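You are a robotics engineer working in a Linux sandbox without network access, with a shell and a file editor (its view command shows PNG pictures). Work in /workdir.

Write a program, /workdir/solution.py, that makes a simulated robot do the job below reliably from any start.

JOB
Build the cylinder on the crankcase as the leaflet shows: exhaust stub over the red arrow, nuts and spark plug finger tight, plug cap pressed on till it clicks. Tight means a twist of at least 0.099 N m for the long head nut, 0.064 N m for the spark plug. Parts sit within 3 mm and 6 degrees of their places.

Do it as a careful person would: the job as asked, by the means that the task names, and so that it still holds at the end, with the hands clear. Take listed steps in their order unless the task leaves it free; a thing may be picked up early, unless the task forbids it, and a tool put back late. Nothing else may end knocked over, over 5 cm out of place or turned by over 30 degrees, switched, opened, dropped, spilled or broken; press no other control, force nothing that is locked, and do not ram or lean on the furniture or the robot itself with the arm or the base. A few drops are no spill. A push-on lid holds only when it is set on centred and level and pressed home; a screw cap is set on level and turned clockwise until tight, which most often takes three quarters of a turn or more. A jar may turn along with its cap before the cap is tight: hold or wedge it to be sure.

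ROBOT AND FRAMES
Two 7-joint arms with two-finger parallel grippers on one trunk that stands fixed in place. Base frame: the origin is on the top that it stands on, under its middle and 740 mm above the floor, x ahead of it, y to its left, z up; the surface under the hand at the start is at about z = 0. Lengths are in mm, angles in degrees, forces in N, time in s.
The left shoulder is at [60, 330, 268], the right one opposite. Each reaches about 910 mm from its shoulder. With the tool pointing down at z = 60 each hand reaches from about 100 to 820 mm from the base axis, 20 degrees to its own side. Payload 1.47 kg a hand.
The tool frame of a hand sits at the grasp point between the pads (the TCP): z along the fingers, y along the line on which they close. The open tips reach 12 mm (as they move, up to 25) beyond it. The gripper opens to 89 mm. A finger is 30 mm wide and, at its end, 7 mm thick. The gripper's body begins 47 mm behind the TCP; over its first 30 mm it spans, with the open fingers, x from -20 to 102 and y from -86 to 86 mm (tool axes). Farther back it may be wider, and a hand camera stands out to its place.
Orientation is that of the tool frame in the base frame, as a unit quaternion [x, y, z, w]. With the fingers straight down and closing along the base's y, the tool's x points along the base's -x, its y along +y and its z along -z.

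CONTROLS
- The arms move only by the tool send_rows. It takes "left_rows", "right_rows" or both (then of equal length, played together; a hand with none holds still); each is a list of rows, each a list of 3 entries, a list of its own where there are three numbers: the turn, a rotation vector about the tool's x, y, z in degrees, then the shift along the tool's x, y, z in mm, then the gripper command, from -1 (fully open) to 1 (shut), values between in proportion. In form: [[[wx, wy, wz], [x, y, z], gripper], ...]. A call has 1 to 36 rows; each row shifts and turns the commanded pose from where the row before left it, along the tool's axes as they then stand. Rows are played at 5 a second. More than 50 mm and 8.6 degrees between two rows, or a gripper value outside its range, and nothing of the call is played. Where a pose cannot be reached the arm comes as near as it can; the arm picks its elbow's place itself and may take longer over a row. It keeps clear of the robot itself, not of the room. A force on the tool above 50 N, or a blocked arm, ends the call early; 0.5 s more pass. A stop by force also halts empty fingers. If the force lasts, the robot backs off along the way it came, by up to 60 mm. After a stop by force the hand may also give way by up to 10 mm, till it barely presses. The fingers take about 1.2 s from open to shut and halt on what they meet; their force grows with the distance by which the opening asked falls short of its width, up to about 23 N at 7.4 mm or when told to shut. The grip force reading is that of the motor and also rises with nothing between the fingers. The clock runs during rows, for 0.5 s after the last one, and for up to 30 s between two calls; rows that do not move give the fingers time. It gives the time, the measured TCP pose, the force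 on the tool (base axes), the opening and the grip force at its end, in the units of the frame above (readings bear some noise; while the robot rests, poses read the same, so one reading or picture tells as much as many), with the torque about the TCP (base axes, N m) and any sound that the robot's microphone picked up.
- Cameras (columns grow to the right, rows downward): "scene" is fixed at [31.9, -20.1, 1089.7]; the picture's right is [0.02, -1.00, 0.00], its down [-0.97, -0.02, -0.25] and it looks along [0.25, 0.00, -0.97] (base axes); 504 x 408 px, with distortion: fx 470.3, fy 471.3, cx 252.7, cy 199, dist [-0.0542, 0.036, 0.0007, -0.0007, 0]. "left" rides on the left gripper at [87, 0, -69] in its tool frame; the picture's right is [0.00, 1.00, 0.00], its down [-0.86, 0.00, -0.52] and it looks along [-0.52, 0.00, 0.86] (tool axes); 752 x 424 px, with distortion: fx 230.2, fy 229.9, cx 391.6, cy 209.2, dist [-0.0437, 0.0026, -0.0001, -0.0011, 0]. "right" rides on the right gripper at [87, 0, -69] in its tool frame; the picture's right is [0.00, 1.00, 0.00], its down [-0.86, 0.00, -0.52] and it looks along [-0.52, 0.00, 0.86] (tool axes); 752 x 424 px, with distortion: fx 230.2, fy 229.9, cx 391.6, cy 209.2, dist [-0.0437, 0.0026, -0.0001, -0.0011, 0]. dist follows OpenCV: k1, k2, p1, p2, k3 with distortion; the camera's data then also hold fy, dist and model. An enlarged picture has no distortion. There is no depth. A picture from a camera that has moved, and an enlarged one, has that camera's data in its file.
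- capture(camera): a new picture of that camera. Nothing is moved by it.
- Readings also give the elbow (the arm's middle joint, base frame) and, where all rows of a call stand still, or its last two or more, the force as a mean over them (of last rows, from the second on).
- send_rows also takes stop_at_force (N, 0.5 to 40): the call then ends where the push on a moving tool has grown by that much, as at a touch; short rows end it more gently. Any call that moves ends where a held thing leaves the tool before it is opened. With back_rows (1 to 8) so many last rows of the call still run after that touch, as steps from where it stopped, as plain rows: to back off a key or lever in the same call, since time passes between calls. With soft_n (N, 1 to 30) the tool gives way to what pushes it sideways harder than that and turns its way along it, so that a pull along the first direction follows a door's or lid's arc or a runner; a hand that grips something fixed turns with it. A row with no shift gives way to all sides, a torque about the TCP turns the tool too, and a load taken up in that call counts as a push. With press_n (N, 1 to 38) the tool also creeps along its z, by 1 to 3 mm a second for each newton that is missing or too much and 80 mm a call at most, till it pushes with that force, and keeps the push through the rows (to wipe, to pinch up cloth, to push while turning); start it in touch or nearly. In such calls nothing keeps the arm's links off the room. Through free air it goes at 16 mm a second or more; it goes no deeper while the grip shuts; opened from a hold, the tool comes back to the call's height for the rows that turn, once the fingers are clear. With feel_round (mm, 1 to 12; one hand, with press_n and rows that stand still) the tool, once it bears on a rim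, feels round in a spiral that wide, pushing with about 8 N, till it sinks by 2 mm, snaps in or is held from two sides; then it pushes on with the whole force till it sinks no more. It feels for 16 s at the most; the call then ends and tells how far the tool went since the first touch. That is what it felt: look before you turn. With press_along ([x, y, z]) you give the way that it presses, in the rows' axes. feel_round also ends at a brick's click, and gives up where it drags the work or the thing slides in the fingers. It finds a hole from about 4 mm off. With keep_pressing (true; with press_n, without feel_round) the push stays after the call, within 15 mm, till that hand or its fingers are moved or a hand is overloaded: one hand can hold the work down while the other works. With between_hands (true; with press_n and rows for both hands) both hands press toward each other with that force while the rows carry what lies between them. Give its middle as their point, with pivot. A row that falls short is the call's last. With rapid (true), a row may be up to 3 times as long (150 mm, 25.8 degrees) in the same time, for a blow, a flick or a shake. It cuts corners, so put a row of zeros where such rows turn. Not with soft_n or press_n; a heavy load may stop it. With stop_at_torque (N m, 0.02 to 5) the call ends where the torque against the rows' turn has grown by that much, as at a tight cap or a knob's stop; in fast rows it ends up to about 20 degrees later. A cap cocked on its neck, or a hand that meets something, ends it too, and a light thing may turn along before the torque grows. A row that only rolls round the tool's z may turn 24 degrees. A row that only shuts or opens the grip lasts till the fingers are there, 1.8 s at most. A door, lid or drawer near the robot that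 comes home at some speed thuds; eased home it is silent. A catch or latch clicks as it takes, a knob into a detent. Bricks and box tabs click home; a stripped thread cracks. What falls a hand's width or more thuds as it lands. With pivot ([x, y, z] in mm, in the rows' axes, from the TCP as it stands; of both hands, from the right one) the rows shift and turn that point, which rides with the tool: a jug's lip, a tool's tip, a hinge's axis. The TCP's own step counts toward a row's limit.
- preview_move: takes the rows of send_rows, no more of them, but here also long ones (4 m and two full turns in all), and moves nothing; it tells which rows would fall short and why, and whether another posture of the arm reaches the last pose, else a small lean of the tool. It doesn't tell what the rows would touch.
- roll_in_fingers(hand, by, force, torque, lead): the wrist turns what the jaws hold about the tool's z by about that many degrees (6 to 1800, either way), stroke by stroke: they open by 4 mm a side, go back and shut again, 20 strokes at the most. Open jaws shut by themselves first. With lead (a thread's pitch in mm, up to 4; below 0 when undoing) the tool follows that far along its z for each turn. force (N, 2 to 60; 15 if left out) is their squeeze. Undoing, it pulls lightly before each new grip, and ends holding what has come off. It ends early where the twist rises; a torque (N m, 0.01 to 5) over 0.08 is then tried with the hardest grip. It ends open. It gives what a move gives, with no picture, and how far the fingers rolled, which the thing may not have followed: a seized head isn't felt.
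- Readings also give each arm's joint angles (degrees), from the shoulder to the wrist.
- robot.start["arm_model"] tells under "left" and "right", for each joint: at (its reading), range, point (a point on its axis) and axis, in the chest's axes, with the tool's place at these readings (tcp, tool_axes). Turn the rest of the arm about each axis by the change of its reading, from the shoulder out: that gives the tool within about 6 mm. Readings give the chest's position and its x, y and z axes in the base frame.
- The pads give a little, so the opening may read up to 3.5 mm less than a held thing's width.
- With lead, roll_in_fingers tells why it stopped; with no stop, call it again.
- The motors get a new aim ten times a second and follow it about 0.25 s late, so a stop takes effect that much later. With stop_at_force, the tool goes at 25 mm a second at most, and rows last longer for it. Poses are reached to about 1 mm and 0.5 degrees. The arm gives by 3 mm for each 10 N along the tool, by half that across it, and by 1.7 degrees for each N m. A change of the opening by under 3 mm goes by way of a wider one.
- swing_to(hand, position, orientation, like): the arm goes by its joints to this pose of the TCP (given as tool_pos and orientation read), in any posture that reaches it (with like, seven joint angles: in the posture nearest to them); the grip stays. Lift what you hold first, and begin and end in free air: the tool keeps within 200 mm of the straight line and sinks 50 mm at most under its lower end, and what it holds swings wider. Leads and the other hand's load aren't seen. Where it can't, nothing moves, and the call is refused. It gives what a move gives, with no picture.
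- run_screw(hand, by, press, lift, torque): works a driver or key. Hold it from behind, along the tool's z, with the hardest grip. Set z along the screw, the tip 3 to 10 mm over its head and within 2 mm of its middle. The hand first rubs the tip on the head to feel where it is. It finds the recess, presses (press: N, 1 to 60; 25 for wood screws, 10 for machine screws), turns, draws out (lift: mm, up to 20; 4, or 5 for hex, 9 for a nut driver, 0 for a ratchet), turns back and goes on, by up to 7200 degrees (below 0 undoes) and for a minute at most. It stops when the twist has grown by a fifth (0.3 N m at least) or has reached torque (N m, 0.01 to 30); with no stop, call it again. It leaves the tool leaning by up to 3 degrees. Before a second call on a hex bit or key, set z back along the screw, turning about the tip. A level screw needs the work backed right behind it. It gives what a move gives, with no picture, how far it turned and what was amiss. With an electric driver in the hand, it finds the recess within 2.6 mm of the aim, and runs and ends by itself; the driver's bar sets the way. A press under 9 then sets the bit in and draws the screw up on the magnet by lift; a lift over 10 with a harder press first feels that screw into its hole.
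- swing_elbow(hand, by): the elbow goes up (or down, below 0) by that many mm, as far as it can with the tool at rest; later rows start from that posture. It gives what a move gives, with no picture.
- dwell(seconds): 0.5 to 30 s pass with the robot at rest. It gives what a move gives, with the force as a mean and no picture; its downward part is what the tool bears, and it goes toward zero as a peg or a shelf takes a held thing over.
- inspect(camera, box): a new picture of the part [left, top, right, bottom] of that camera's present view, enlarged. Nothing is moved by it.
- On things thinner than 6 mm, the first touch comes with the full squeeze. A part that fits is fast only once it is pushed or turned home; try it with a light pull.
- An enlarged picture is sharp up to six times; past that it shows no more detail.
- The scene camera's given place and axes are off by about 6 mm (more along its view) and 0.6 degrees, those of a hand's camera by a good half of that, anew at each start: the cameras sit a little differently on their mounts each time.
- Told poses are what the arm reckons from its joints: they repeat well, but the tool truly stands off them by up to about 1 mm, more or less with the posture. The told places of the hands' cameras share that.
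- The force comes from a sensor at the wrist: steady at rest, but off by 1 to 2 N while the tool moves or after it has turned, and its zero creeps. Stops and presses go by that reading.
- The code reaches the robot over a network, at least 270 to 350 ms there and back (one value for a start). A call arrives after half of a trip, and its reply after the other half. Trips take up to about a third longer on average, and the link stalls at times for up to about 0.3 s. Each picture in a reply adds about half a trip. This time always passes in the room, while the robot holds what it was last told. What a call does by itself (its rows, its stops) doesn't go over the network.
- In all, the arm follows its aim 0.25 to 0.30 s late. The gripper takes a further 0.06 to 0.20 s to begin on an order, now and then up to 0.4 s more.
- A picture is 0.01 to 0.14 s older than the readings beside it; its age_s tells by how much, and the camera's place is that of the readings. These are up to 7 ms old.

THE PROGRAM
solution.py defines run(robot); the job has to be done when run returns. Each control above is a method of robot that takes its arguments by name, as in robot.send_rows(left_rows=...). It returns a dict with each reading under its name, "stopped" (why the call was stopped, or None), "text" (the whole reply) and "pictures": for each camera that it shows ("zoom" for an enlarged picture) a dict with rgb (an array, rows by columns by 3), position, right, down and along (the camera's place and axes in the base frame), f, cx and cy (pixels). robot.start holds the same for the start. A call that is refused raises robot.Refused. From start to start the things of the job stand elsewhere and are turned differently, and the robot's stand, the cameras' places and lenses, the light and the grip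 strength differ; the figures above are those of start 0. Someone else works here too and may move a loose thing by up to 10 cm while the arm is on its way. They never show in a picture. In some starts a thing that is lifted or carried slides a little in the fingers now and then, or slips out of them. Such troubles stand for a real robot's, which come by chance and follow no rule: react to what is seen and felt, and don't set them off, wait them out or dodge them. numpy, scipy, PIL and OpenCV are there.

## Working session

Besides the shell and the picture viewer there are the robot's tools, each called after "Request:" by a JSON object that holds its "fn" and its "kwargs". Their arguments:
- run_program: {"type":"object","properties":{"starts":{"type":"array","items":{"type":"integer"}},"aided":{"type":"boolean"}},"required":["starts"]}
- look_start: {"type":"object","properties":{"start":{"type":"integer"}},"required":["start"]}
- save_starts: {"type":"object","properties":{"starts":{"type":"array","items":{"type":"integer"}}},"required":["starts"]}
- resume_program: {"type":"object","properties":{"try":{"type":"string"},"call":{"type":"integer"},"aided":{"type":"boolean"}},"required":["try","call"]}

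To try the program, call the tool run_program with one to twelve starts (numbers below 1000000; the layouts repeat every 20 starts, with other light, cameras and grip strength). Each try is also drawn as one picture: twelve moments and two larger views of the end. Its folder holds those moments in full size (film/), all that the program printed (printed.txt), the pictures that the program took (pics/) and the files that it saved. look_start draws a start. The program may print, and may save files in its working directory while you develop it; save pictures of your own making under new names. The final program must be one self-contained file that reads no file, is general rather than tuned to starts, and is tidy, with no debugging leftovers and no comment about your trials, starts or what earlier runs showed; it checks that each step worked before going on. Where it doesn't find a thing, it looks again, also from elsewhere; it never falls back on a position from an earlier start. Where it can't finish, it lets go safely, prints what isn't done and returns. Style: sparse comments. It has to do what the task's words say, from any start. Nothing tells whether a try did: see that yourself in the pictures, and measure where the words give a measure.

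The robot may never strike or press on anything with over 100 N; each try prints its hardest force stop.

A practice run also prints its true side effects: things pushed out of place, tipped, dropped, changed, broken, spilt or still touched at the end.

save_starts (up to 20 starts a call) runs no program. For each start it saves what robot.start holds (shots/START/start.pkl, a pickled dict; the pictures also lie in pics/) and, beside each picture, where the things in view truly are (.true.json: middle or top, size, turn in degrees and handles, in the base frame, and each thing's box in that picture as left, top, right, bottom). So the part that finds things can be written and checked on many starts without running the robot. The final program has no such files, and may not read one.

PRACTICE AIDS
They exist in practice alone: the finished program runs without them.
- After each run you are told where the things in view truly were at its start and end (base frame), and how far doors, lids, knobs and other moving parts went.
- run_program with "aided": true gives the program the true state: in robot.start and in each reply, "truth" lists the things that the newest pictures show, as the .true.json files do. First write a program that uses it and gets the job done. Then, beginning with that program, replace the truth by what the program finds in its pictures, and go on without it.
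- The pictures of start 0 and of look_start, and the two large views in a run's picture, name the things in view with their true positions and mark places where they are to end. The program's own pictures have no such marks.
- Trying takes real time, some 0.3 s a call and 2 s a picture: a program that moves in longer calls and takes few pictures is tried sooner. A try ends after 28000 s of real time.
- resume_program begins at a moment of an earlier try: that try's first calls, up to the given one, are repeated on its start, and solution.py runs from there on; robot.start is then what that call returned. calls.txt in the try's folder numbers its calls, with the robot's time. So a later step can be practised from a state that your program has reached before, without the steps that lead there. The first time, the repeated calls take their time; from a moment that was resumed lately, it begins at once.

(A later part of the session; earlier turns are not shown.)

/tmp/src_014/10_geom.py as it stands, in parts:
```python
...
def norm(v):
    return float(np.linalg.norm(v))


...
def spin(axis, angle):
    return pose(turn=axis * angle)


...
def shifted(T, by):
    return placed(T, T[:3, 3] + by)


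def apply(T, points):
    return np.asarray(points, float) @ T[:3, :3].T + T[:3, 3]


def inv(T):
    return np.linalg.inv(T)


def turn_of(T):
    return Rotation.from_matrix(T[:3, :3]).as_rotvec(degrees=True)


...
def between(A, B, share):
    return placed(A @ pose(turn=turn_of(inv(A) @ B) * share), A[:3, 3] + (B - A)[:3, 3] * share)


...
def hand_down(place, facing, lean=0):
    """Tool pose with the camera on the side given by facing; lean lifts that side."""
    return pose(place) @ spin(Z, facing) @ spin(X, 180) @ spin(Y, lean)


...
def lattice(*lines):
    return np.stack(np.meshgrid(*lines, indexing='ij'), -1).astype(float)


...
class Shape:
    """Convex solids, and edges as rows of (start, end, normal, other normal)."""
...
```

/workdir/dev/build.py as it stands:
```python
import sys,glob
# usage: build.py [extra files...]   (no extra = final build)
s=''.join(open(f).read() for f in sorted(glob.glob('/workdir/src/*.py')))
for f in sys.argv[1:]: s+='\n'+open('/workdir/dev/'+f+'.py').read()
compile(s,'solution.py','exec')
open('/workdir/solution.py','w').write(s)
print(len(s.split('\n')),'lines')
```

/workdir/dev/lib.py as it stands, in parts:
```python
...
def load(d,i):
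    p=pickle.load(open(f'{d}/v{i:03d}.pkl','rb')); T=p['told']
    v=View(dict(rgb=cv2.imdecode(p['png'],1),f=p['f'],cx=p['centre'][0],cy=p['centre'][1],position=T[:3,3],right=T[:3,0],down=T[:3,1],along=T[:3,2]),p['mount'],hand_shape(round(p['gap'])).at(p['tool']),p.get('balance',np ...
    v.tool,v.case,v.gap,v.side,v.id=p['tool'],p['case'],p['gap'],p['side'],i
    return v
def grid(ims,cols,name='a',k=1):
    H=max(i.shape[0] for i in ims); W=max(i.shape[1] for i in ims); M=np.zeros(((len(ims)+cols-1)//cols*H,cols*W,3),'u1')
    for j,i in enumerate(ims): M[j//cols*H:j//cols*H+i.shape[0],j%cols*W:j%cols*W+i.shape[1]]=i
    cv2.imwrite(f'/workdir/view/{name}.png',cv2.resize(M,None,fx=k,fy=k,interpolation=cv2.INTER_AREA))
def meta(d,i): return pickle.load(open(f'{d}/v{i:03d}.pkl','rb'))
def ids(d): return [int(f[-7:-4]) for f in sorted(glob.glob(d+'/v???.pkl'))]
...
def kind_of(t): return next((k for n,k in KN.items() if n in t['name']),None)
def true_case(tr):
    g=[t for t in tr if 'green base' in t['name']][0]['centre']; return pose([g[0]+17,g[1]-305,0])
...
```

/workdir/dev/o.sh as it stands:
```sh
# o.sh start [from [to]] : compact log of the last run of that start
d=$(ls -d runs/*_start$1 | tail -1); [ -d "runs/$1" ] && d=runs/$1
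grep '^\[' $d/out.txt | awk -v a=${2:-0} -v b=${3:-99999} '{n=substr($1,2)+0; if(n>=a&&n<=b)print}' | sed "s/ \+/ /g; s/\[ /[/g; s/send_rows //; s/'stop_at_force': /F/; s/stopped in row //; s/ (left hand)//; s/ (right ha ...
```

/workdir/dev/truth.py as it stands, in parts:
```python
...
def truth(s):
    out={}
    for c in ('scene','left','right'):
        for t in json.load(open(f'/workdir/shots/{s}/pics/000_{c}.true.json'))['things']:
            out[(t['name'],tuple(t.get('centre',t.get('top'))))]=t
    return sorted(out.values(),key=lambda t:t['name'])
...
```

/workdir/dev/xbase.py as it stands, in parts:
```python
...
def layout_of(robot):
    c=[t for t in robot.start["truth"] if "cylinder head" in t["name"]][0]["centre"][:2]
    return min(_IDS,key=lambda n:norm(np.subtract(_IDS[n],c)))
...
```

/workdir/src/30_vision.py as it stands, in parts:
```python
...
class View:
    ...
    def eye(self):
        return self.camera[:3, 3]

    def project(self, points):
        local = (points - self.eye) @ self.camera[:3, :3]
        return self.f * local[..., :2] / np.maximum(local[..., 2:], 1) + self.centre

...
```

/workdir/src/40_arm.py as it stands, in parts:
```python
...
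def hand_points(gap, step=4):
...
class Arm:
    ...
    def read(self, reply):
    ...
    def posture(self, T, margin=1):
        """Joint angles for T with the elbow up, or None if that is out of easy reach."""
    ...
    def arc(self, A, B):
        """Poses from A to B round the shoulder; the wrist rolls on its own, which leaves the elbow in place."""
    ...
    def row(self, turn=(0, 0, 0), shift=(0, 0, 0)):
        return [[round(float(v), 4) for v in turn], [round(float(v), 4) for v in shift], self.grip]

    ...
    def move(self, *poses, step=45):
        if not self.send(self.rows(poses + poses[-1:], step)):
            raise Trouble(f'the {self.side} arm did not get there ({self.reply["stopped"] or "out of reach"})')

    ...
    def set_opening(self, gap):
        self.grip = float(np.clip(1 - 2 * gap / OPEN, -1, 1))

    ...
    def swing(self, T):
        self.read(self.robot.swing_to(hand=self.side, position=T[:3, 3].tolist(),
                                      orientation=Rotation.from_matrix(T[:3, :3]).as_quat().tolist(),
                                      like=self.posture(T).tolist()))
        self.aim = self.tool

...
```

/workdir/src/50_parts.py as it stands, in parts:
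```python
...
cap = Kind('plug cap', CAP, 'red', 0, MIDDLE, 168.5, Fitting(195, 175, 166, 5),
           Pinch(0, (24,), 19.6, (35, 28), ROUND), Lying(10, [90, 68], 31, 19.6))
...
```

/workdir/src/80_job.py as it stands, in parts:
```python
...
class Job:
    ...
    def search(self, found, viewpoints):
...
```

```bash
cd /workdir && for s in 49 51 53; do echo "#### $s"; W=190 sh dev/o.sh $s 30 | sed -n '/== UP/,$p' | grep -v "grasped\|put down"; done; for s in 40 42 43 44 46 47 49 51 53 59; do echo "# $s" $(sh dev/o.sh $s | grep scan | cut -d' ' -f2,4,6- | sed 's/ \[.*dowel.*washer.*//'); done
```

```text
#### 49
[39 68s] == UP nut [489.9 -110.1 6.7] y94 t89.9 az4
[39 68s] plan right stand 25.59 [487.4 -110.3 28.8] y4 t130.0 az4 open 28.4 -> [449.2 -72.3 41.8] y-90 t139.9 az90
[40 80s] > {} [head pan tilt: [2.6 60.8]] [454.0 -112.5 116.9] [0.3 -0.5 -0.5] 28.8
[41 80s] rec nut v23 [499.9 -109.5 6.7] 0.82 [492.3 -109.8 5.3] y94 t89.2 az4 T[-1.2 -1. 1.6] y4 t90
[42 84s] > {} [head pan tilt: [2.6 60.8]] [458.7 -182.8 116.3] [0.3 0.1 -0.9] 28.8
[43 84s] rec nut v24 [502.2 -109. 5.4] 0.85 [492.8 -109.6 4.7] y94 t89.6 az4 T[-1.7 -1.1 2.2] y4 t90
[43 84s] plan right stand 28.94 [489.8 -110. 28.4] y4 t130.0 az4 open 28.4 -> [450.7 -73.4 41.5] y-87 t140.0 az93
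[44 87s] > {} [head pan tilt: [2.6 60.8]] [456.6 -113.6 115.9] [0.1 -0.3 -0.9] 28.8
[45 92s] > {F4} [head pan tilt: [2.6 60.8]] [491.7 -110.3 29.2] [0.0 -0.1 -0.5] 28.8
[46 94s] > {F4} [head pan tilt: [2.6 60.8]] [489.4 -109.6 28.5] [0.3 -0.1 0.1] 28.8
[47 96s] > {} [head pan tilt: [2.6 60.8]] [489.5 -109.6 28.4] [0.2 0.0 0.1] 0.0
[47 96s] RECOVER Trouble(the fingers missed the nut) [489.5 -109.6 28.4] y4 t129.9 az4 0.0 [-16.8 26.2 48. 142.6 -134.8 45. 143.9]
[48 97s] > {} [head pan tilt: [2.6 60.8]] [489.5 -109.6 28.4] [0.2 0.0 0.0] 8.0
[49 102s] > {F15} [head pan tilt: [2.6 60.8]] [456.9 -112.5 116.7] [-0.3 0.2 0.1] 8.0
[50 106s] > {} [head pan tilt: [2.6 60.8]] [370.1 -209.7 341.1] [-0.1 -0.8 -1.0] 8.0
[51 108s] > swing_to {} [head pan tilt: [2.6 60.8]] [390.2 -210.2 400.0] [0.1 -0.7 -1.1] 8.0
[51 108s] plan right stand 37.49 [494.9 -109.6 29.9] y-176 t145.0 az4 open 28.4 -> [450.8 -74.9 37.6] y93 t125.0 az93
[52 114s] > {} [head pan tilt: [2.6 60.8]] [431.8 -114.8 116.8] [-0.4 0.0 1.2] 27.9
[53 114s] rec nut v25 [502.5 -109. 5.1] 0.0 [496.2 -104.1 5.3] y97 t92.4 az7 T[0.8 -37.1 2.1] y0 t90
[53 114s] RECOVER Trouble(the nut is not where it was seen) [432.3 -114.7 116.5] y-175 t145.4 az5 27.9 [37.2 -5.9 -9.4 151.2 -81.3 13.9 -80. ]
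[54 120s] > {} [head pan tilt: [2.6 60.8]] [389.8 -209.9 399.9] [0.3 -0.7 -1.0] 88.8
[56 120s] rec nut v27 [506. -140. 24.] 0.94 [497. -137.9 5.5] y90 t88.0 az0 T[-0. -2.1 1.1] y0 t90
[56 120s] scan v26 missing []
[56 120s] plan right stand 55.58 [499.4 -137.9 30.4] y-180 t145.0 az0 open 21.4 -> [450.4 -75. 37.2] y92 t123.0 az92
[57 128s] > {} [head pan tilt: [2.6 60.8]] [437.0 -138.6 116.8] [-0.4 -0.3 1.1] 21.2
[58 128s] rec nut v28 [507. -137.9 5.9] 0.73 [498.6 -139.2 6.6] y91 t88.0 az1 T[-1.6 -0.9 0. ] y0 t90
[59 131s] > {} [head pan tilt: [2.6 60.8]] [436.5 -68.3 116.4] [-0.1 0.0 0.8] 21.2
[60 131s] rec nut v29 [508.6 -139.1 7. ] 0.7 [496.7 -138.4 7.8] y91 t90.0 az1 T[0.3 -1.8 -0.8] y0 t90
[60 131s] RECOVER Trouble(no hand can get at the nut) [436.6 -68.4 116.4] y-180 t145.5 az1 21.2 [39.1 -0.7 -2.5 145. -72.1 20.4 -78. ]
[60 131s] == UP plug cap [289.6 -352.9 10.7] y-3 t90.1 az-93
[60 131s] plan right stand 77.02 [288. -387.7 32.3] y-93 t150.0 az87 open 33.6 -> [449.4 -41.8 44.8] y90 t119.9 az90
[61 142s] > {} [head pan tilt: [2.6 60.8]] [405.5 -315.4 170.2] [-0.6 -0.5 -0.4] 33.2
[62 146s] > {} [head pan tilt: [2.6 60.8]] [284.6 -436.4 117.6] [-0.4 -0.7 -0.4] 33.2
[63 146s] rec plug cap v30 [288.3 -380.6 10.7] 0.81 [289.4 -353.8 10.6] y-2 t90.0 az-92 T[-1.2 0.6 -0.6] y87 t90
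[64 149s] > {} [head pan tilt: [2.6 60.8]] [214.6 -433.4 118.1] [-0.2 -0.5 -0.6] 33.2
[65 149s] rec plug cap v31 [288.2 -381.6 10.6] 0.77 [289.2 -353.8 10.8] y-3 t90.0 az-93 T[-0.9 0.6 -0.8] y87 t90
[65 149s] plan right stand 73.01 [287.9 -388.1 31.9] y-92 t150.0 az88 open 33.6 -> [449.4 -41.8 44.8] y90 t120.0 az90
[66 153s] > {} [head pan tilt: [2.6 60.8]] [284.7 -437.6 118.5] [-0.5 -0.6 -1.0] 33.2
[67 157s] > {F4} [head pan tilt: [2.6 60.8] 15: touch] [285.8 -407.9 67.7] [0.3 -0.1 0.4] 33.2
[67 157s] RECOVER Trouble(the fingers met something on their way to the plug cap) [285.8 -407.9 67.7] y-93 t150.3 az88 33.2 [-16.8 -13.9 -22. 161.7 24.2 51.6 36.8]
[68 160s] > {F15} [head pan tilt: [2.6 60.8]] [286.1 -437.6 115.7] [-0.1 0.2 0.2] 33.2
[68 160s] plan right stand 97.76 [287.9 -388.1 31.9] y-92 t150.0 az88 open 33.6 -> [449.4 -41.8 44.8] y90 t120.0 az90
[69 163s] > {} [head pan tilt: [2.6 60.8]] [285.9 -437.4 115.5] [-0.4 0.5 -0.1] 33.2
[70 163s] rec plug cap v32 [288.2 -381.1 10.3] 0.83 [289.2 -353.7 10.4] y-2 t90.1 az-92 T[-1. 0.4 -0.4] y87 t90
[71 166s] > {} [head pan tilt: [2.6 60.8]] [216.2 -434.6 115.9] [-0.1 0.2 -0.3] 33.2
[72 166s] rec plug cap v33 [288. -381.4 10.4] 0.77 [288.9 -353.7 10.9] y-3 t89.9 az-93 T[-0.6 0.4 -0.9] y87 t90
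[72 166s] plan right stand 97.82 [287.7 -387.7 31.7] y-93 t150.0 az87 open 33.6 -> [449.4 -41.8 44.8] y90 t120.0 az90
[73 170s] > {} [head pan tilt: [2.6 60.8]] [285.8 -436.4 115.9] [0.0 -0.1 0.0] 33.2
[74 174s] > {F4} [head pan tilt: [2.6 60.8] 14: touch] [286.2 -409.9 69.0] [0.0 0.2 0.0] 33.2
[74 174s] RECOVER Trouble(the fingers met something on their way to the plug cap) [286.2 -409.9 69. ] y-92 t150.0 az88 33.2 [-17.2 -13.4 -22. 161. 24.1 52.5 36.2]
[75 178s] > {F15} [head pan tilt: [2.6 60.8]] [285.4 -436.5 117.1] [-0.1 0.2 0.0] 33.2
[75 178s] plan right stand 122.56 [287.7 -387.7 31.7] y-93 t150.0 az87 open 33.6 -> [449.4 -41.8 44.8] y90 t120.0 az90
[76 181s] > {} [head pan tilt: [2.6 60.8]] [285.4 -436.5 117.0] [-0.3 0.1 0.1] 33.2
[77 181s] rec plug cap v34 [288. -380.7 10.1] 0.83 [289.3 -353.5 10.6] y-2 t90.1 az-92 T[-1.1 0.2 -0.5] y87 t90
[78 184s] > {} [head pan tilt: [2.6 60.8]] [215.4 -433.2 117.1] [0.1 0.1 0.0] 33.2
[79 184s] rec plug cap v35 [288.1 -381.2 10.5] 0.77 [289.1 -353.9 10.7] y-3 t90.0 az-93 T[-0.9 0.7 -0.7] y87 t90
[79 184s] plan right stand 123.04 [287.8 -388.1 32. ] y-92 t150.0 az88 open 33.6 -> [449.4 -41.8 44.8] y90 t120.0 az90
[80 188s] > {} [head pan tilt: [2.6 60.8]] [285.8 -437.2 117.3] [0.0 0.4 0.5] 33.2
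[81 192s] > {F4} [head pan tilt: [2.6 60.8] 15: touch] [287.4 -407.6 67.5] [-0.2 0.4 0.6] 33.2
[81 192s] RECOVER Trouble(the fingers met something on their way to the plug cap) [287.4 -407.6 67.5] y-93 t150.0 az87 33.2 [-17.2 -13.4 -21.6 161.4 25.1 51.8 36. ]
[82 196s] > {F15} [head pan tilt: [2.6 60.8]] [285.7 -438.5 117.3] [-0.1 0.3 0.1] 33.2
[82 196s] == UP nut [493.9 -166.4 5.9] y89 t90.6 az-1
[82 196s] too many recoveries
[82 196s] end real 270
#### 51
[56 121s] == UP nut [189.6 -152.5 5.9] y134 t91.1 az44
[56 121s] plan left shift 93.57 [199.4 -143.1 30.4] y-136 t145.0 az-136 open 28.4 -> [416.3 -23.3 41.4] y104 t145.0 az104
[58 129s] rec nut v31 [196.8 -145.6 5.7] 0.82 [189.7 -154.5 0.4] y133 t96.2 az44 T[1.1 1.6 7.7] y44 t90
[60 132s] rec nut v32 [196.9 -147.6 -0.7] 0.84 [189. -152.3 3.4] y134 t90.8 az44 T[1.8 -0.7 3.8] y44 t90
[60 132s] plan left shift 84.88 [200.7 -143.8 34.2] y-136 t145.0 az-136 open 28.4 -> [416.3 -23.3 41.5] y104 t145.0 az104
[62 141s] > {F4} [22: touch] [206.3 -139.1 39.7] [-0.5 0.1 0.5] 28.1
[62 141s] RECOVER Trouble(the fingers met something on their way to the nut) [206.3 -139.1 39.7] y-136 t145.3 az-136 28.1 [52.4 21.2 11.5 128.8 59.2 34.2 -124.8]
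[63 146s] plan left shift 105.44 [198.6 -145.8 33.6] y-136 t162.0 az44 open 28.4 -> [415.6 -20.4 40.9] y104 t162.0 az-76
[65 150s] rec nut v33 [198.1 -146.3 9.5] 0.76 [189.4 -153.7 10.4] y133 t88.8 az43 T[1.3 0.8 -3.6] y44 t90
[67 154s] rec nut v34 [196.7 -146.8 10.6] 0.82 [190.6 -152.2 8.6] y134 t90.3 az43 T[0.1 -0.6 -1.5] y44 t90
[67 154s] plan left shift 121.58 [200.9 -142.8 32.8] y-137 t145.0 az-137 open 28.4 -> [416.3 -23.3 41.7] y103 t145.0 az103
[69 159s] rec nut v35 [198.3 -145.2 8.1] 0.88 [190.3 -153.5 4.9] y134 t89.4 az44 T[0.4 0.6 2. ] y44 t90
[71 162s] rec nut v36 [197.6 -146.6 5. ] 0.83 [190. -153. 5.4] y134 t90.6 az44 T[0.8 0. 1.7] y44 t90
[71 162s] plan left shift 117.78 [200.4 -143.8 31.8] y-136 t145.0 az-136 open 28.4 -> [416.3 -23.3 41.9] y104 t145.0 az104
[73 172s] > {F4} [23: touch] [204.5 -139.7 39.6] [-0.7 0.9 1.4] 28.1
[73 172s] RECOVER Trouble(the fingers met something on their way to the nut) [204.5 -139.7 39.6] y-137 t145.0 az-137 28.1 [56.3 21.2 7.3 128.4 60.5 36.1 -125.9]
[74 177s] plan left shift 142.76 [200.4 -143.8 31.8] y-136 t145.0 az-136 open 28.4 -> [416.3 -23.3 41.9] y104 t145.0 az104
[76 180s] rec nut v37 [197.8 -146.3 7.1] 0.82 [190.6 -153.6 4.8] y134 t89.5 az44 T[0.2 0.7 2.1] y44 t90
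[78 183s] rec nut v38 [197.8 -146.7 4.9] 0.81 [190.6 -152.8 6.1] y132 t87.9 az43 T[0.1 0. 0.5] y44 t90
[78 183s] plan left shift 145.94 [200.8 -143.8 32.4] y-136 t145.0 az-136 open 28.4 -> [416.3 -23.3 41.9] y104 t145.0 az104
[80 192s] > {F4} [23: touch] [205.2 -140.5 39.8] [-0.5 0.3 1.0] 28.1
[80 192s] RECOVER Trouble(the fingers met something on their way to the nut) [205.2 -140.5 39.8] y-136 t145.0 az-136 28.1 [55.8 21.2 7.9 128.4 60.9 35.5 -125.6]
[82 202s] end real 302
#### 53
[44 75s] == UP plug cap [208.6 -308. 9.3] y-88 t88.8 az-178
[44 75s] plan left shift 104.53 [181.4 -308.9 30.7] y2 t162.0 az-178 open 33.6 -> [309.2 -169.8 41.8] y92 t162.0 az-88
[50 99s] rec plug cap v28 [180.8 -308.9 9.9] 0.67 [208.8 -306.5 9.2] y-88 t89.0 az-178 T[1. 0.2 0.3] y-178 t90
[52 104s] rec plug cap v29 [181. -307.2 9.7] 0.61 [208.3 -307.3 9. ] y-89 t88.9 az-179 T[1.5 0.8 0.5] y-178 t90
[52 104s] plan left shift 89.48 [182.1 -307.2 31.5] y2 t162.0 az-178 open 33.6 -> [309.2 -169.8 41.3] y92 t162.0 az-88
[61 131s] plan left stand 16.79 [309.4 -176.8 41.9] y-88 t155.0 az92 open 33.6 -> [327.8 -159.6 44.3] y-150 t115.0 az-150
[63 136s] rec plug cap v30 [309.2 -170.4 20.4] 0.82 [311. -144.2 20.3] y1 t89.9 az-89 T[-0.3 -0. -0.3] y-89 t90
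[65 139s] rec plug cap v31 [311.3 -172. 20.3] 0.77 [311.1 -144.8 20.1] y1 t89.9 az-89 T[-0.3 0.6 -0.2] y-89 t90
[65 139s] plan left stand 12.96 [311.4 -179. 41.9] y-89 t155.0 az91 open 33.6 -> [327.8 -159.6 44.3] y-150 t115.0 az-150
[74 167s] plan left fit 6.39 [309.2 -170.4 59. ] y180 open 35.0 -> [300.2 39.7 217.5] y-165
[76 171s] rec plug cap v32 [309.2 -170.4 37.8] 0.87 [309.5 -171.3 10. ] y-60 t0.0 T[-0.5 0.3 0.2] y-94 t0
[76 171s] plan left fit 6.46 [309.5 -171.3 59. ] y180 open 35.0 -> [300.2 39.7 217.5] y-165
[81 180s] hold v33 [70. 70. 70. 70. 19.] [-0.2 0.2 0. ] [0. 0. 0.] 19.8 T[-0.3 0.4 0.2] y-94 t0
[81 180s] RECOVER None [308.4 -172.6 114.9] y180 t179.9 19.8 [22.1 34.2 49.2 102.9 -30.5 57.2 -96.8]
[86 196s] end real 285
# 40 32s] v5 [(washer 4) (nut 3) (spark plug 1) (plug cap 1)] 70s] v16 []
# 42 32s] v5 76s] v21 []
# 43 30s] v5 71s] v18 []
# 44 31s] v5 74s] v18 []
# 46 30s] v5 72s] v20 []
# 47 31s] v5 74s] v18 []
# 49 30s] v5 [(washer 4) (nut 3) (spark plug 1) (plug cap 1)] 68s] v17 [] 120s] v26 []
# 51 31s] v5 76s] v17 [(head 1)] 86s] v22 [(head 1)] 90s] v23 [(head 1)] 95s] v24 [(head 1)] 104s] v27 [(head 1)] 121s] v29 []
# 53 30s] v5 75s] v20 []
# 59 33s] v5 72s] v19 []
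```

```bash
cd /workdir
python3 - <<'E'
import json,glob,collections
import numpy as np
for n in range(20):
    seen={}
    for f in glob.glob(f'shots/{n}/pics/*.true.json'):
        d=json.load(open(f)); d=d if isinstance(d,list) else d.get('things',d)
        for t in d: seen.setdefault(t['name'],t)
    g=seen['green base gasket']; c=np.array(g.get('centre',g.get('middle')))+[17,-305,-18]
    if n==0: print(list(seen))
    print(n,c[:2],[(k,(np.array(t.get('centre',t.get('top')))-c).tolist(),t.get('size')) for k,t in seen.items() if not any(w in k for w in('gasket','barrel','head','dowel','plug','crankc'))])
E
```

```text
['green base gasket', 'black cylinder barrel', 'copper head gasket', 'cylinder head', 'hollow dowel', 'head washer', 'long head nut', 'spark plug', 'red plug cap', 'cylinder leaflet']
0 [250. -10.] [('cylinder leaflet', [320.0, -51.0, 133.0], [420.0, 193.0, 265.0])]
1 [300. -60.] []
2 [300. -10.] []
3 [300.  90.] []
4 [300.  90.] []
5 [250. -10.] []
6 [300.  40.] []
7 [300.  40.] []
8 [250. -10.] []
9 [300.  40.] []
10 [300.  40.] []
11 [300.  40.] []
12 [250. -10.] []
13 [300.  40.] []
14 [300. -10.] []
15 [300.  40.] []
16 [250. -10.] []
17 [300.  40.] []
18 [300.  40.] []
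19 [300. -60.] []
```

View /workdir/runs/018_start49/film.png

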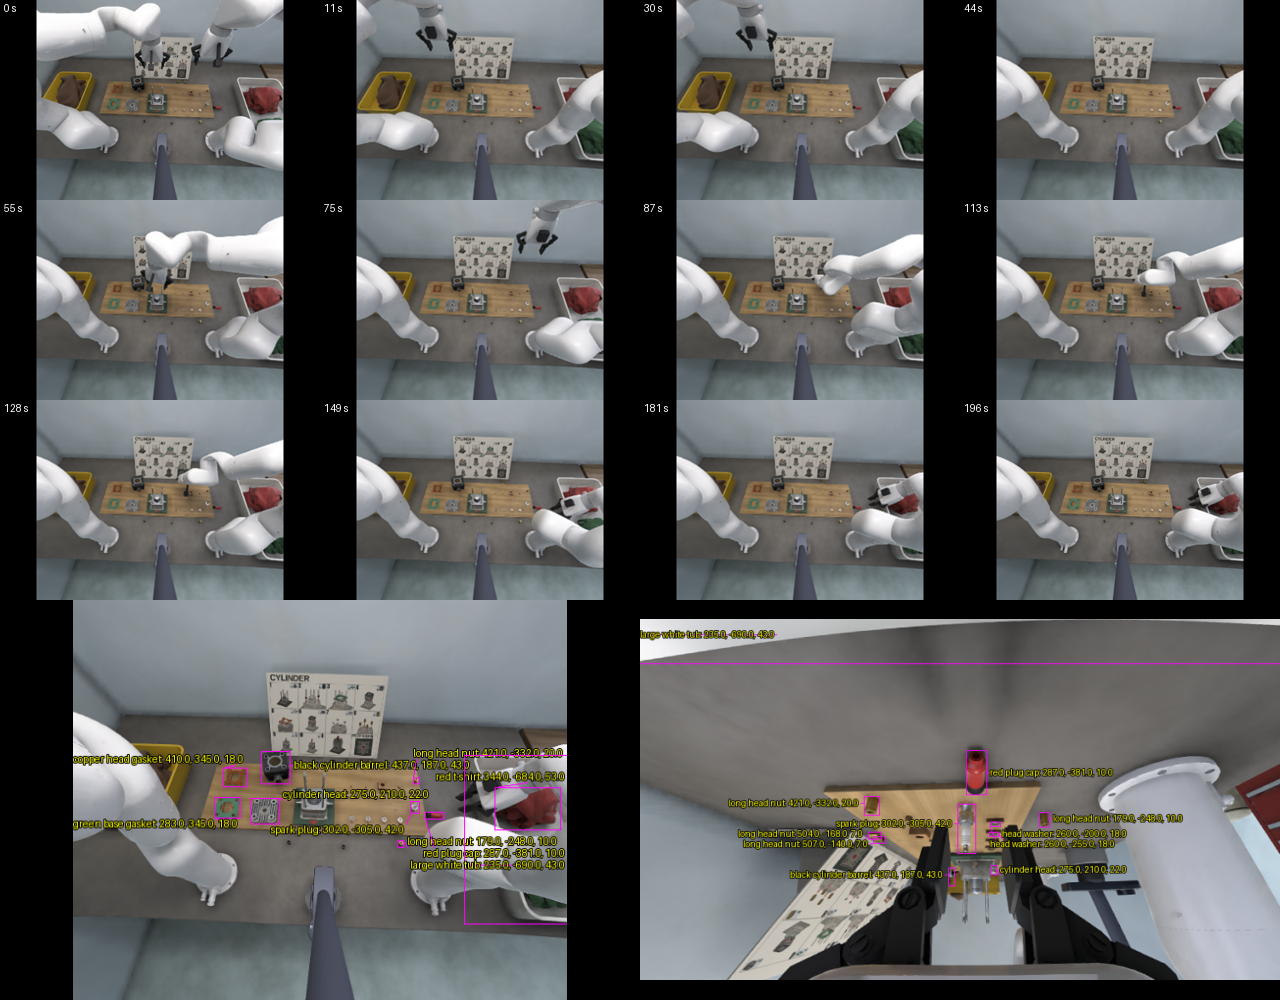

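```bash
cd /workdir && cat > /tmp/a.py <<'E'
exec(open('/workdir/dev/lib.py').read())
seen={}
for d in glob.glob('runs/01[348]_*'):
    for i in ids(d)[-12:]:
        m=meta(d,i)
        for t in m['truth'] or []:
            if not kind_of(t) and m['case'] is not None: seen.setdefault(t['name'],{})[d[-2:]]=((np.array(t.get('centre',[0,0,0]))-m['case'][:3,3]).round(),t.get('size'),t.get('yaw'))
for k,v in seen.items(): print(k,list(v.items())[:4])
# rectified scene pictures relative to the crankcase
sys.path.insert(0,'dev'); from truth import truth
ims=[]
for n in (0,1,4,9):
    st=pickle.load(open(f'shots/{n}/start.pkl','rb')); p=st['pictures']['scene']; C=true_case(truth(n))[:3,3]
    v=View(p,np.eye(4),Shape(),np.ones(3))
    for h in (0,86):
        g=lattice(np.arange(600,-400,-3),np.arange(900,-900,-3),[h])[:,:,0]+C
        im=cv2.remap(v.rgb,v.project(g).astype('f4'),None,1).astype('u1')[:,:,::-1].copy()
        for y in (500,-550): cv2.line(im,((900-y)//3,0),((900-y)//3,400),(0,0,255),1)
        cv2.line(im,(0,160//3),(600,160//3),(0,0,255),1)
        ims.append(im)
grid(ims,2)
E
python3 /tmp/a.py
```

```text
cylinder leaflet [('20', (array([320., -51., 133.]), [420.0, 193.0, 265.0], -91.0)), ('40', (array([320., -52., 133.]), [420.0, 193.0, 265.0], -91.0))]
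crankcase stand [('t9', (array([ 0., -0., 93.]), [140.0, 144.0, 167.0], -90.0)), ('40', (array([-0.,  1., 93.]), [140.0, 144.0, 167.0], -90.0))]
```

View /workdir/view/a.png

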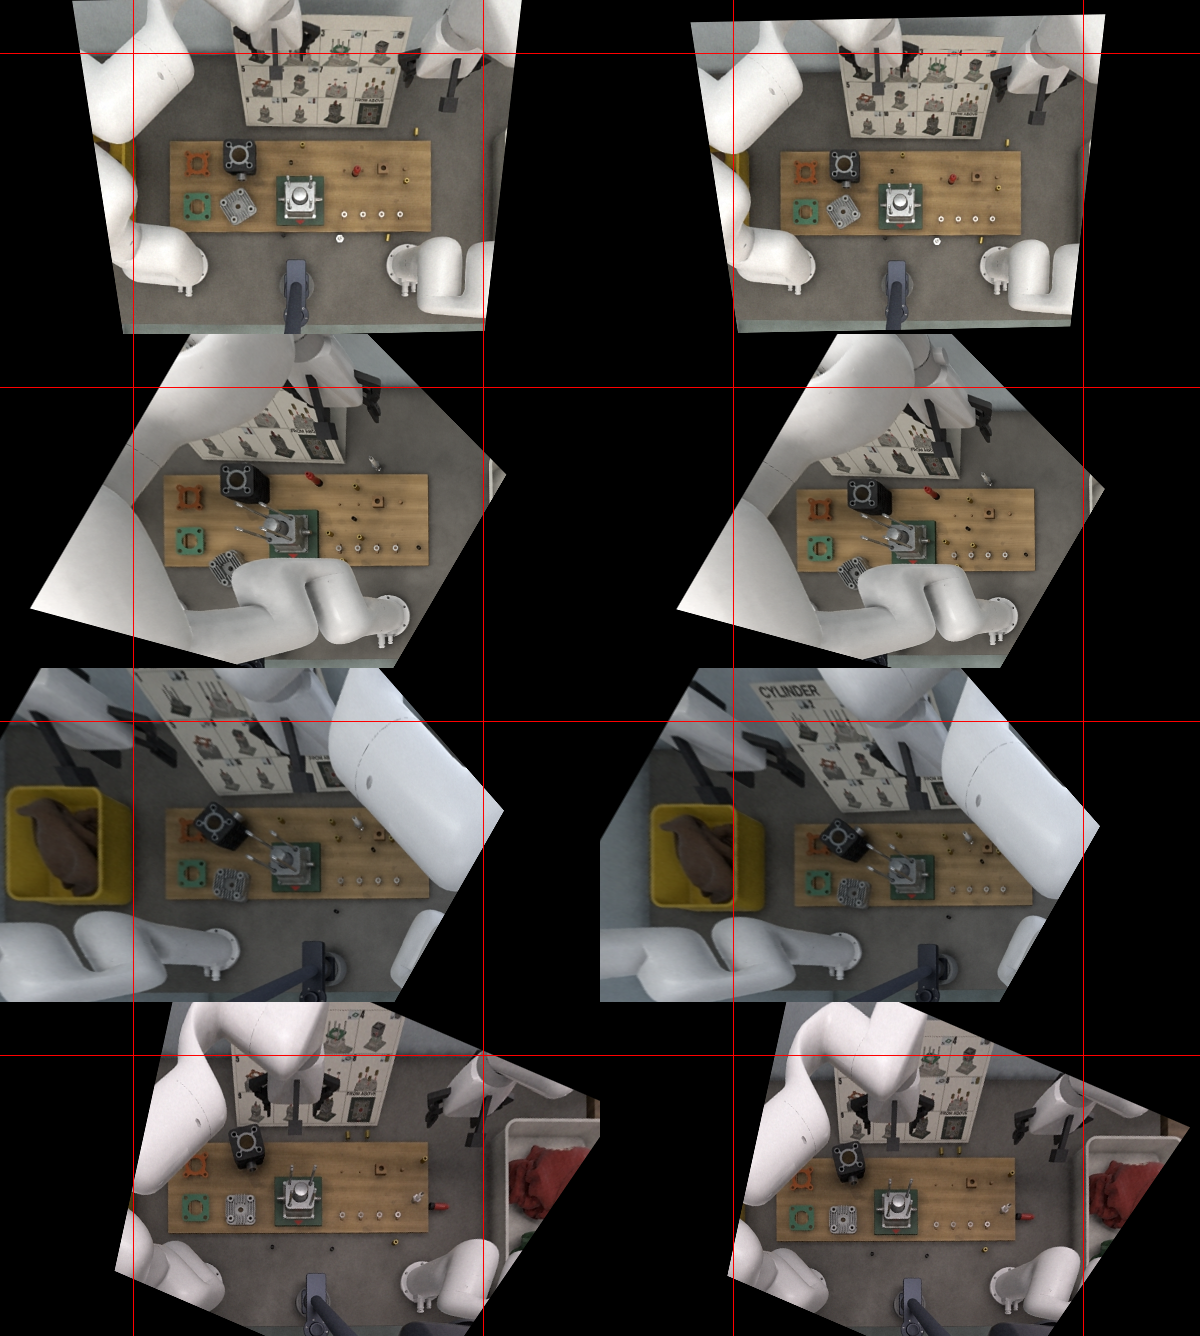

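```bash
cd /workdir && cat > dev/e6.py <<'E'

def _run(robot):
    job=Job(robot); left,right=job.arms; side=int(layout_of(robot)==16)
    arm,other=job.arms[side],job.arms[1-side]
    right.swing(right.beside)
    other.swing(other.beside); other.swing(other.behind); arm.swing(arm.lookout)
    arm.set_opening(20); arm.move(hand_down([330,-150,300],0))
    rng=np.random.default_rng(1); out=[]
    while len(out)<330:
        mast=len(out)%3==2
        c=np.array([0,0,0.] if mast else [60,-330,0.]); b=rng.uniform(-70,70) if mast else rng.uniform(-40,80)
        d=apply(spin(Z,b),X); lean=rng.choice([0,0,10,-10,20,-20,-30,30,-40,45,60]); z=rng.choice([28,32,40,70,120])
        facing=b+rng.uniform(-70,70)+180*(lean>0) if lean else rng.uniform(-180,180)
        A=hand_down(c+d*(290 if mast else 260)+Z*z,facing,lean); B=shifted(A,-d*200)
        if arm.posture(A,0) is None or (not side and arm.posture(shifted(A,-d*120),0) is None): continue
        way=arm.arc(arm.aim,shifted(A,Z*100+d*40))
        P=[arm.aim,way[len(way)//3],way[2*len(way)//3],way[-1],A]+[shifted(A,-d*10*k) for k in range(1,22)]
        rows=[arm.row(turn_of(inv(a)@b_),(inv(a)@b_)[:3,3]) for a,b_ in zip(P,P[1:])]
        r=robot.r.preview_move(**{arm.side+'_rows':rows})
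        out.append((mast,P,r['text'],list(r)))
    pickle.dump(out,open('probe.pkl','wb'))
E
python3 dev/build.py debug xbase e6
```

```text
1743 lines
```

Request:
{"fn": "run_program", "kwargs": {"starts": [0,16], "aided": true}}

```text
start 0: the program ran to its end; ended at 130 s after 335 calls; force stops 0; side effects: none; picture: runs/019_start0/film.png
truly, at the start (base frame, mm): green base gasket middle [233.0, 295.0, 18.0], turned -90.0 degrees; black cylinder barrel middle [359.0, 160.0, 43.0], turned -90.0 degrees; copper head gasket middle [360.0, 295.0, 18.0], turned -90.0 degrees; cylinder head middle [233.0, 173.0, 22.0], turned 122.0 degrees; hollow dowel middle [363.0, 17.0, 17.0], turned -82.0 degrees; head washer middle [210.0, -140.0, 18.0], turned -90.0 degrees; head washer middle [210.0, -195.0, 18.0], turned -90.0 degrees; head washer middle [210.0, -250.0, 18.0], turned -90.0 degrees; head washer middle [210.0, -305.0, 18.0], turned -90.0 degrees; long head nut middle [142.0, -271.0, 7.0], turned 82.0 degrees; long head nut middle [307.0, -322.0, 20.0], turned 155.0 degrees; long head nut middle [457.0, -356.0, 7.0], turned 87.0 degrees; long head nut middle [413.0, -17.0, 20.0], turned 122.0 degrees; spark plug middle [138.0, -126.0, 32.0], turned 120.0 degrees; red plug cap middle [332.0, -173.0, 38.0], turned 31.0 degrees; cylinder leaflet middle [570.0, -61.0, 133.0], turned -91.0 degrees
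truly, at the end (base frame, mm): green base gasket middle [233.0, 295.0, 18.0], turned -90.0 degrees; black cylinder barrel middle [359.0, 160.0, 43.0], turned -90.0 degrees; copper head gasket middle [360.0, 295.0, 18.0], turned -90.0 degrees; cylinder head middle [233.0, 173.0, 22.0], turned 122.0 degrees; hollow dowel middle [363.0, 17.0, 17.0], turned -82.0 degrees; head washer middle [210.0, -140.0, 18.0], turned -90.0 degrees; head washer middle [210.0, -195.0, 18.0], turned -90.0 degrees; head washer middle [210.0, -250.0, 18.0], turned -90.0 degrees; head washer middle [210.0, -305.0, 18.0], turned -90.0 degrees; long head nut middle [142.0, -271.0, 7.0], turned 82.0 degrees; long head nut middle [307.0, -322.0, 20.0], turned 155.0 degrees; long head nut middle [457.0, -356.0, 7.0], turned 87.0 degrees; long head nut middle [413.0, -17.0, 20.0], turned 122.0 degrees; spark plug middle [138.0, -126.0, 32.0], turned 120.0 degrees; red plug cap middle [332.0, -173.0, 38.0], turned 31.0 degrees; crankcase stand middle [250.0, -10.0, 93.0], turned -90.0 degrees

start 16: the program ran to its end; ended at 137 s after 335 calls; force stops 0; side effects: none; picture: runs/019_start16/film.png
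truly, at the start (base frame, mm): green base gasket middle [233.0, 295.0, 18.0], turned -90.0 degrees; black cylinder barrel middle [279.0, 140.0, 43.0], turned 10.0 degrees; copper head gasket middle [360.0, 295.0, 18.0], turned -90.0 degrees; cylinder head middle [123.0, 155.0, 18.0], turned -19.0 degrees; hollow dowel middle [112.0, -264.0, 7.0], turned -139.0 degrees; hollow dowel middle [171.0, -334.0, 17.0], turned -108.0 degrees; head washer middle [210.0, -140.0, 18.0], turned -90.0 degrees; head washer middle [210.0, -195.0, 18.0], turned -90.0 degrees; head washer middle [210.0, -250.0, 18.0], turned -90.0 degrees; head washer middle [210.0, -305.0, 18.0], turned -90.0 degrees; long head nut middle [413.0, -344.0, 20.0], turned -100.0 degrees; long head nut middle [261.0, -358.0, 20.0], turned 162.0 degrees; long head nut middle [411.0, -174.0, 20.0], turned 110.0 degrees; long head nut middle [258.0, -191.0, 20.0], turned 89.0 degrees; spark plug middle [388.0, -111.0, 42.0], turned -83.0 degrees; red plug cap middle [456.0, -21.0, 21.0], turned 155.0 degrees
truly, at the end (base frame, mm): green base gasket middle [233.0, 295.0, 18.0], turned -90.0 degrees; black cylinder barrel middle [279.0, 140.0, 43.0], turned 10.0 degrees; copper head gasket middle [360.0, 295.0, 18.0], turned -90.0 degrees; cylinder head middle [123.0, 155.0, 18.0], turned -19.0 degrees; hollow dowel middle [112.0, -264.0, 7.0], turned -139.0 degrees; hollow dowel middle [171.0, -334.0, 17.0], turned -108.0 degrees; head washer middle [210.0, -140.0, 18.0], turned -90.0 degrees; head washer middle [210.0, -195.0, 18.0], turned -90.0 degrees; head washer middle [210.0, -250.0, 18.0], turned -90.0 degrees; head washer middle [210.0, -305.0, 18.0], turned -90.0 degrees; long head nut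 middle [413.0, -344.0, 20.0], turned -100.0 degrees; long head nut middle [261.0, -358.0, 20.0], turned 162.0 degrees; long head nut middle [411.0, -174.0, 20.0], turned 110.0 degrees; long head nut middle [258.0, -191.0, 20.0], turned 89.0 degrees; spark plug middle [388.0, -111.0, 42.0], turned -83.0 degrees; red plug cap middle [456.0, -21.0, 21.0], turned 155.0 degrees
```

```bash
cd /workdir && python3 - <<'E'
import pickle
o=pickle.load(open('runs/019_start0/probe.pkl','rb'))
print(o[0][3]); 
for k in (0,2): print(o[k][2][:700],'...',o[k][2][-300:],'\n')
E
```

```text
['stopped', 'text', 'left hand would fall short', 'truth', 'pictures']
left hand would fall short: row 15, 16, 17, 18, 19, 20, 21, 22, 23, 24, 25 (row 15: the arm would meet the robot's body; short by 5.0 mm and 0.0 degrees; no clear posture reaches the last pose from here) ... left hand would fall short: row 15, 16, 17, 18, 19, 20, 21, 22, 23, 24, 25 (row 15: the arm would meet the robot's body; short by 5.0 mm and 0.0 degrees; no clear posture reaches the last pose from here) 

every row is in reach ... every row is in reach 
```

```bash
cd /workdir && cat > /tmp/a.py <<'E'
exec(open('/workdir/dev/lib.py').read())
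import re,collections
f,b=hand_points(20,2); H=np.vstack([f,b]); data=[]
for s in (0,16):
    cnt=collections.Counter()
    for mast,P,text,_ in pickle.load(open(f'runs/019_start{s}/probe.pkl','rb')):
        m=re.search(r'\(row (\d+): (.*?); short by ([\d.]+) mm',text)
        if not m: cnt[mast,'ok']+=1; data.append((s,mast,'ok',P[-1])); continue
        k,why,d=int(m[1]),m[2],float(m[3]); cnt[mast,why[-14:],k>4]+=1
        if k>4 and 'meet' in why and d<=13: data.append((s,mast,why[-9:],between(P[k],P[k-1],d/10)))
    print(s,dict(cnt))
pickle.dump(data,open('dev/probe.pkl','wb'))
im=np.full((800,1400,3),255,'u1')
for s,mast,why,T in data:
    if why=='ok' : continue
    p=apply(T,H); c=[0,0] if mast else [60,-330]; r=np.linalg.norm(p[:,:2]-c,axis=1)
    x=(r*2+(900 if mast else 450*(s==16))).astype(int); y=(780-p[:,2]*2).astype(int); k=(r<220)&(y>0)&(y<800)
    im[y[k],x[k]]=(0,0,255) if 'body' in why else (255,0,0) if 'other' in why else (0,160,0)
for x0 in (0,450,900):
    for r in range(0,220,20): cv2.line(im,(x0+2*r,0),(x0+2*r,800),(200,200,200) if r%100 else (0,0,0),1)
for z in range(0,400,50): cv2.line(im,(0,780-2*z),(1400,780-2*z),(200,200,200),1)
cv2.imwrite('view/a.png',im)
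for s,mast in (0,0),(16,0),(0,1):
    rows=[]
    for s_,m,why,T in data:
        if (s_,m)==(s,mast) and why!='ok':
            p=apply(T,H); c=[0,0] if mast else [60,-330]; r=np.linalg.norm(p[:,:2]-c,axis=1); k=r.argmin()
            rows.append((round(p[k,2]),round(r[k]),why[-3:],*H[k].round().astype(int).tolist()))
    print(s,mast,' '.join('%d:%d%s(%d,%d,%d)'%r for r in sorted(rows)[::3]))
E
python3 /tmp/a.py
```

```text
0 {(False, "e robot's body", True): 164, (True, 'ok'): 77, (False, ' the other arm', True): 42, (True, "e robot's body", True): 11, (True, ' the other arm', False): 10, (True, 'm is stretched', False): 5, (False, 'm is stretched', False): 12, (True, "e robot's body", False): 5, (False, "e robot's body", False): 2, (True, ' the other arm', True): 1, (True, ' the shoulder)', True): 1}
16 {(False, "e robot's body", True): 155, (True, "e robot's body", True): 16, (True, 'ok'): 74, (False, ' the shoulder)', True): 63, (True, ' the other arm', False): 16, (True, "e robot's body", False): 1, (True, 'm is stretched', False): 1, (True, ' the shoulder)', True): 2, (False, "e robot's body", False): 2}
0 0 14:66ody(-15,17,25) 18:59ody(-15,-17,25) 18:73ody(-15,-17,25) 22:71ody(-15,-17,25) 26:80ody(-15,17,25) 30:71ody(-15,17,25) 32:65ody(15,-17,25) 32:76ody(15,17,25) 40:71ody(15,-17,25) 56:81ody(-15,-17,25) 60:77ody(-15,-17,25) 64:76ody(8,24,17) 70:83ody(15,17,25) 79:73ody(-25,-51,-46) 80:68ody(-25,-51,-46) 84:77ody(-25,51,-46) 92:80ody(-25,51,-46) 106:65ody(-15,17,25) 106:70ody(-15,-10,25) 112:53ody(114,-14,-61) 113:69ody(37,51,-80) 115:57ody(-58,20,-78) 118:70ody(8,24,17) 118:81ody(0,62,-90) 119:68ody(-58,-20,-78) 120:63ody(114,14,-61) 122:64ody(-25,-51,-46) 122:72ody(25,-51,-46) 122:84ody(-8,62,-90) 124:58ody(114,14,-61) 125:60ody(37,51,-80) 125:72ody(-37,-51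,-80) 127:56ody(-58,20,-78) 128:48ody(114,-14,-61) 128:59ody(114,-14,-61) 128:65ody(114,14,-61) 133:71ody(-58,20,-78) 134:65ody(114,-14,-102) 138:62ody(114,14,-61) 147:69ody(114,-14,-86) 149:74ody(114,14,-69) 150:60ody(114,14,-61) 152:63ody(-58,20,-112) 153:71ody(8,62,-38) 155:66ody(-37,51,-80) 156:70ody(114,14,-61) 157:65ody(-58,20,-78) 160:62ody(-8,-62,-90) 163:76ody(-58,20,-78) 166:55arm(114,5,-61) 166:68ody(114,14,-61) 172:60ody(-25,-51,-46) 172:63ody(-25,-51,-46) 172:66ody(114,14,-102) 180:51arm(114,14,-61) 190:68arm(-58,-20,-120) 194:82ody(114,14,-61) 200:61arm(114,-14,-61) 205:61arm(37,-51,-80) 207:62arm(-58,-20,-78) 213:65arm(-58,-20,-78) 216:59arm(114,-14,-61) 218:69ody(37,51,-190) 222:61arm(114,-5,-102) 230:51arm(114,14,-61) 244:55arm(114,14,-61) 247:69arm(114,14,-94) 264:57arm(-37,51,-144) 310:58arm(37,51,-190)
16 0 14:68ody(-15,-10,25) 18:65ody(-15,17,25) 18:71ody(-15,-17,25) 20:75ody(-8,24,17) 26:76ody(-15,17,25) 26:77ody(-15,17,25) 28:71ody(15,17,25) 30:79ody(-15,17,25) 32:75ody(15,17,25) 32:78ody(15,17,25) 40:83ody(15,-17,25) 56:80ody(-15,-17,25) 60:78ody(-15,-10,25) 65:78ody(8,62,-38) 70:82ody(15,17,25) 80:73ody(25,-51,-46) 92:68ody(-25,51,-46) 106:61ody(-15,17,25) 106:69ody(-15,17,25) 110:67ody(-15,17,25) 112:60ody(114,-14,-61) 114:71ody(8,-24,17) 120:71ody(15,17,25) 122:64ody(-25,-51,-46) 122:75ody(-25,51,-46) 124:57ody(114,14,-61) 125:69ody(-58,20,-78) 127:86ody(-58,20,-78) 130:75ody(114,-14,-102) 133:69ody(-58,20,-78) 133:72ody(-58,20,-78) 147:69ody(114,-14,-86) 150:58ody(114,14,-61) 150:62ody(114,14,-61) 152:64ody(114,-14,-61) 156:67ody(114,14,-61) 159:75ody(-8,62,-38) 164:64ody(114,14,-61) 164:77ody(114,-14,-61) 166:56ody(114,-14,-61) 166:72ody(114,14,-61) 172:61ody(-25,-51,-46) 172:65ody(-25,-51,-46) 180:52ody(114,-14,-61) 180:70ody(114,-14,-61) 194:75ody(114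,14,-61) 200:55ody(114,-14,-61) 205:72ody(-37,51,-80) 210:70ody(8,-62,-90) 213:65ody(-58,20,-78) 216:55ody(114,-14,-61) 230:57ody(114,-14,-61)
0 1 28:53ody(15,-17,25) 40:53ody(15,17,25) 122:34ody(0,62,-90) 144:9ody(114,14,-94)
```

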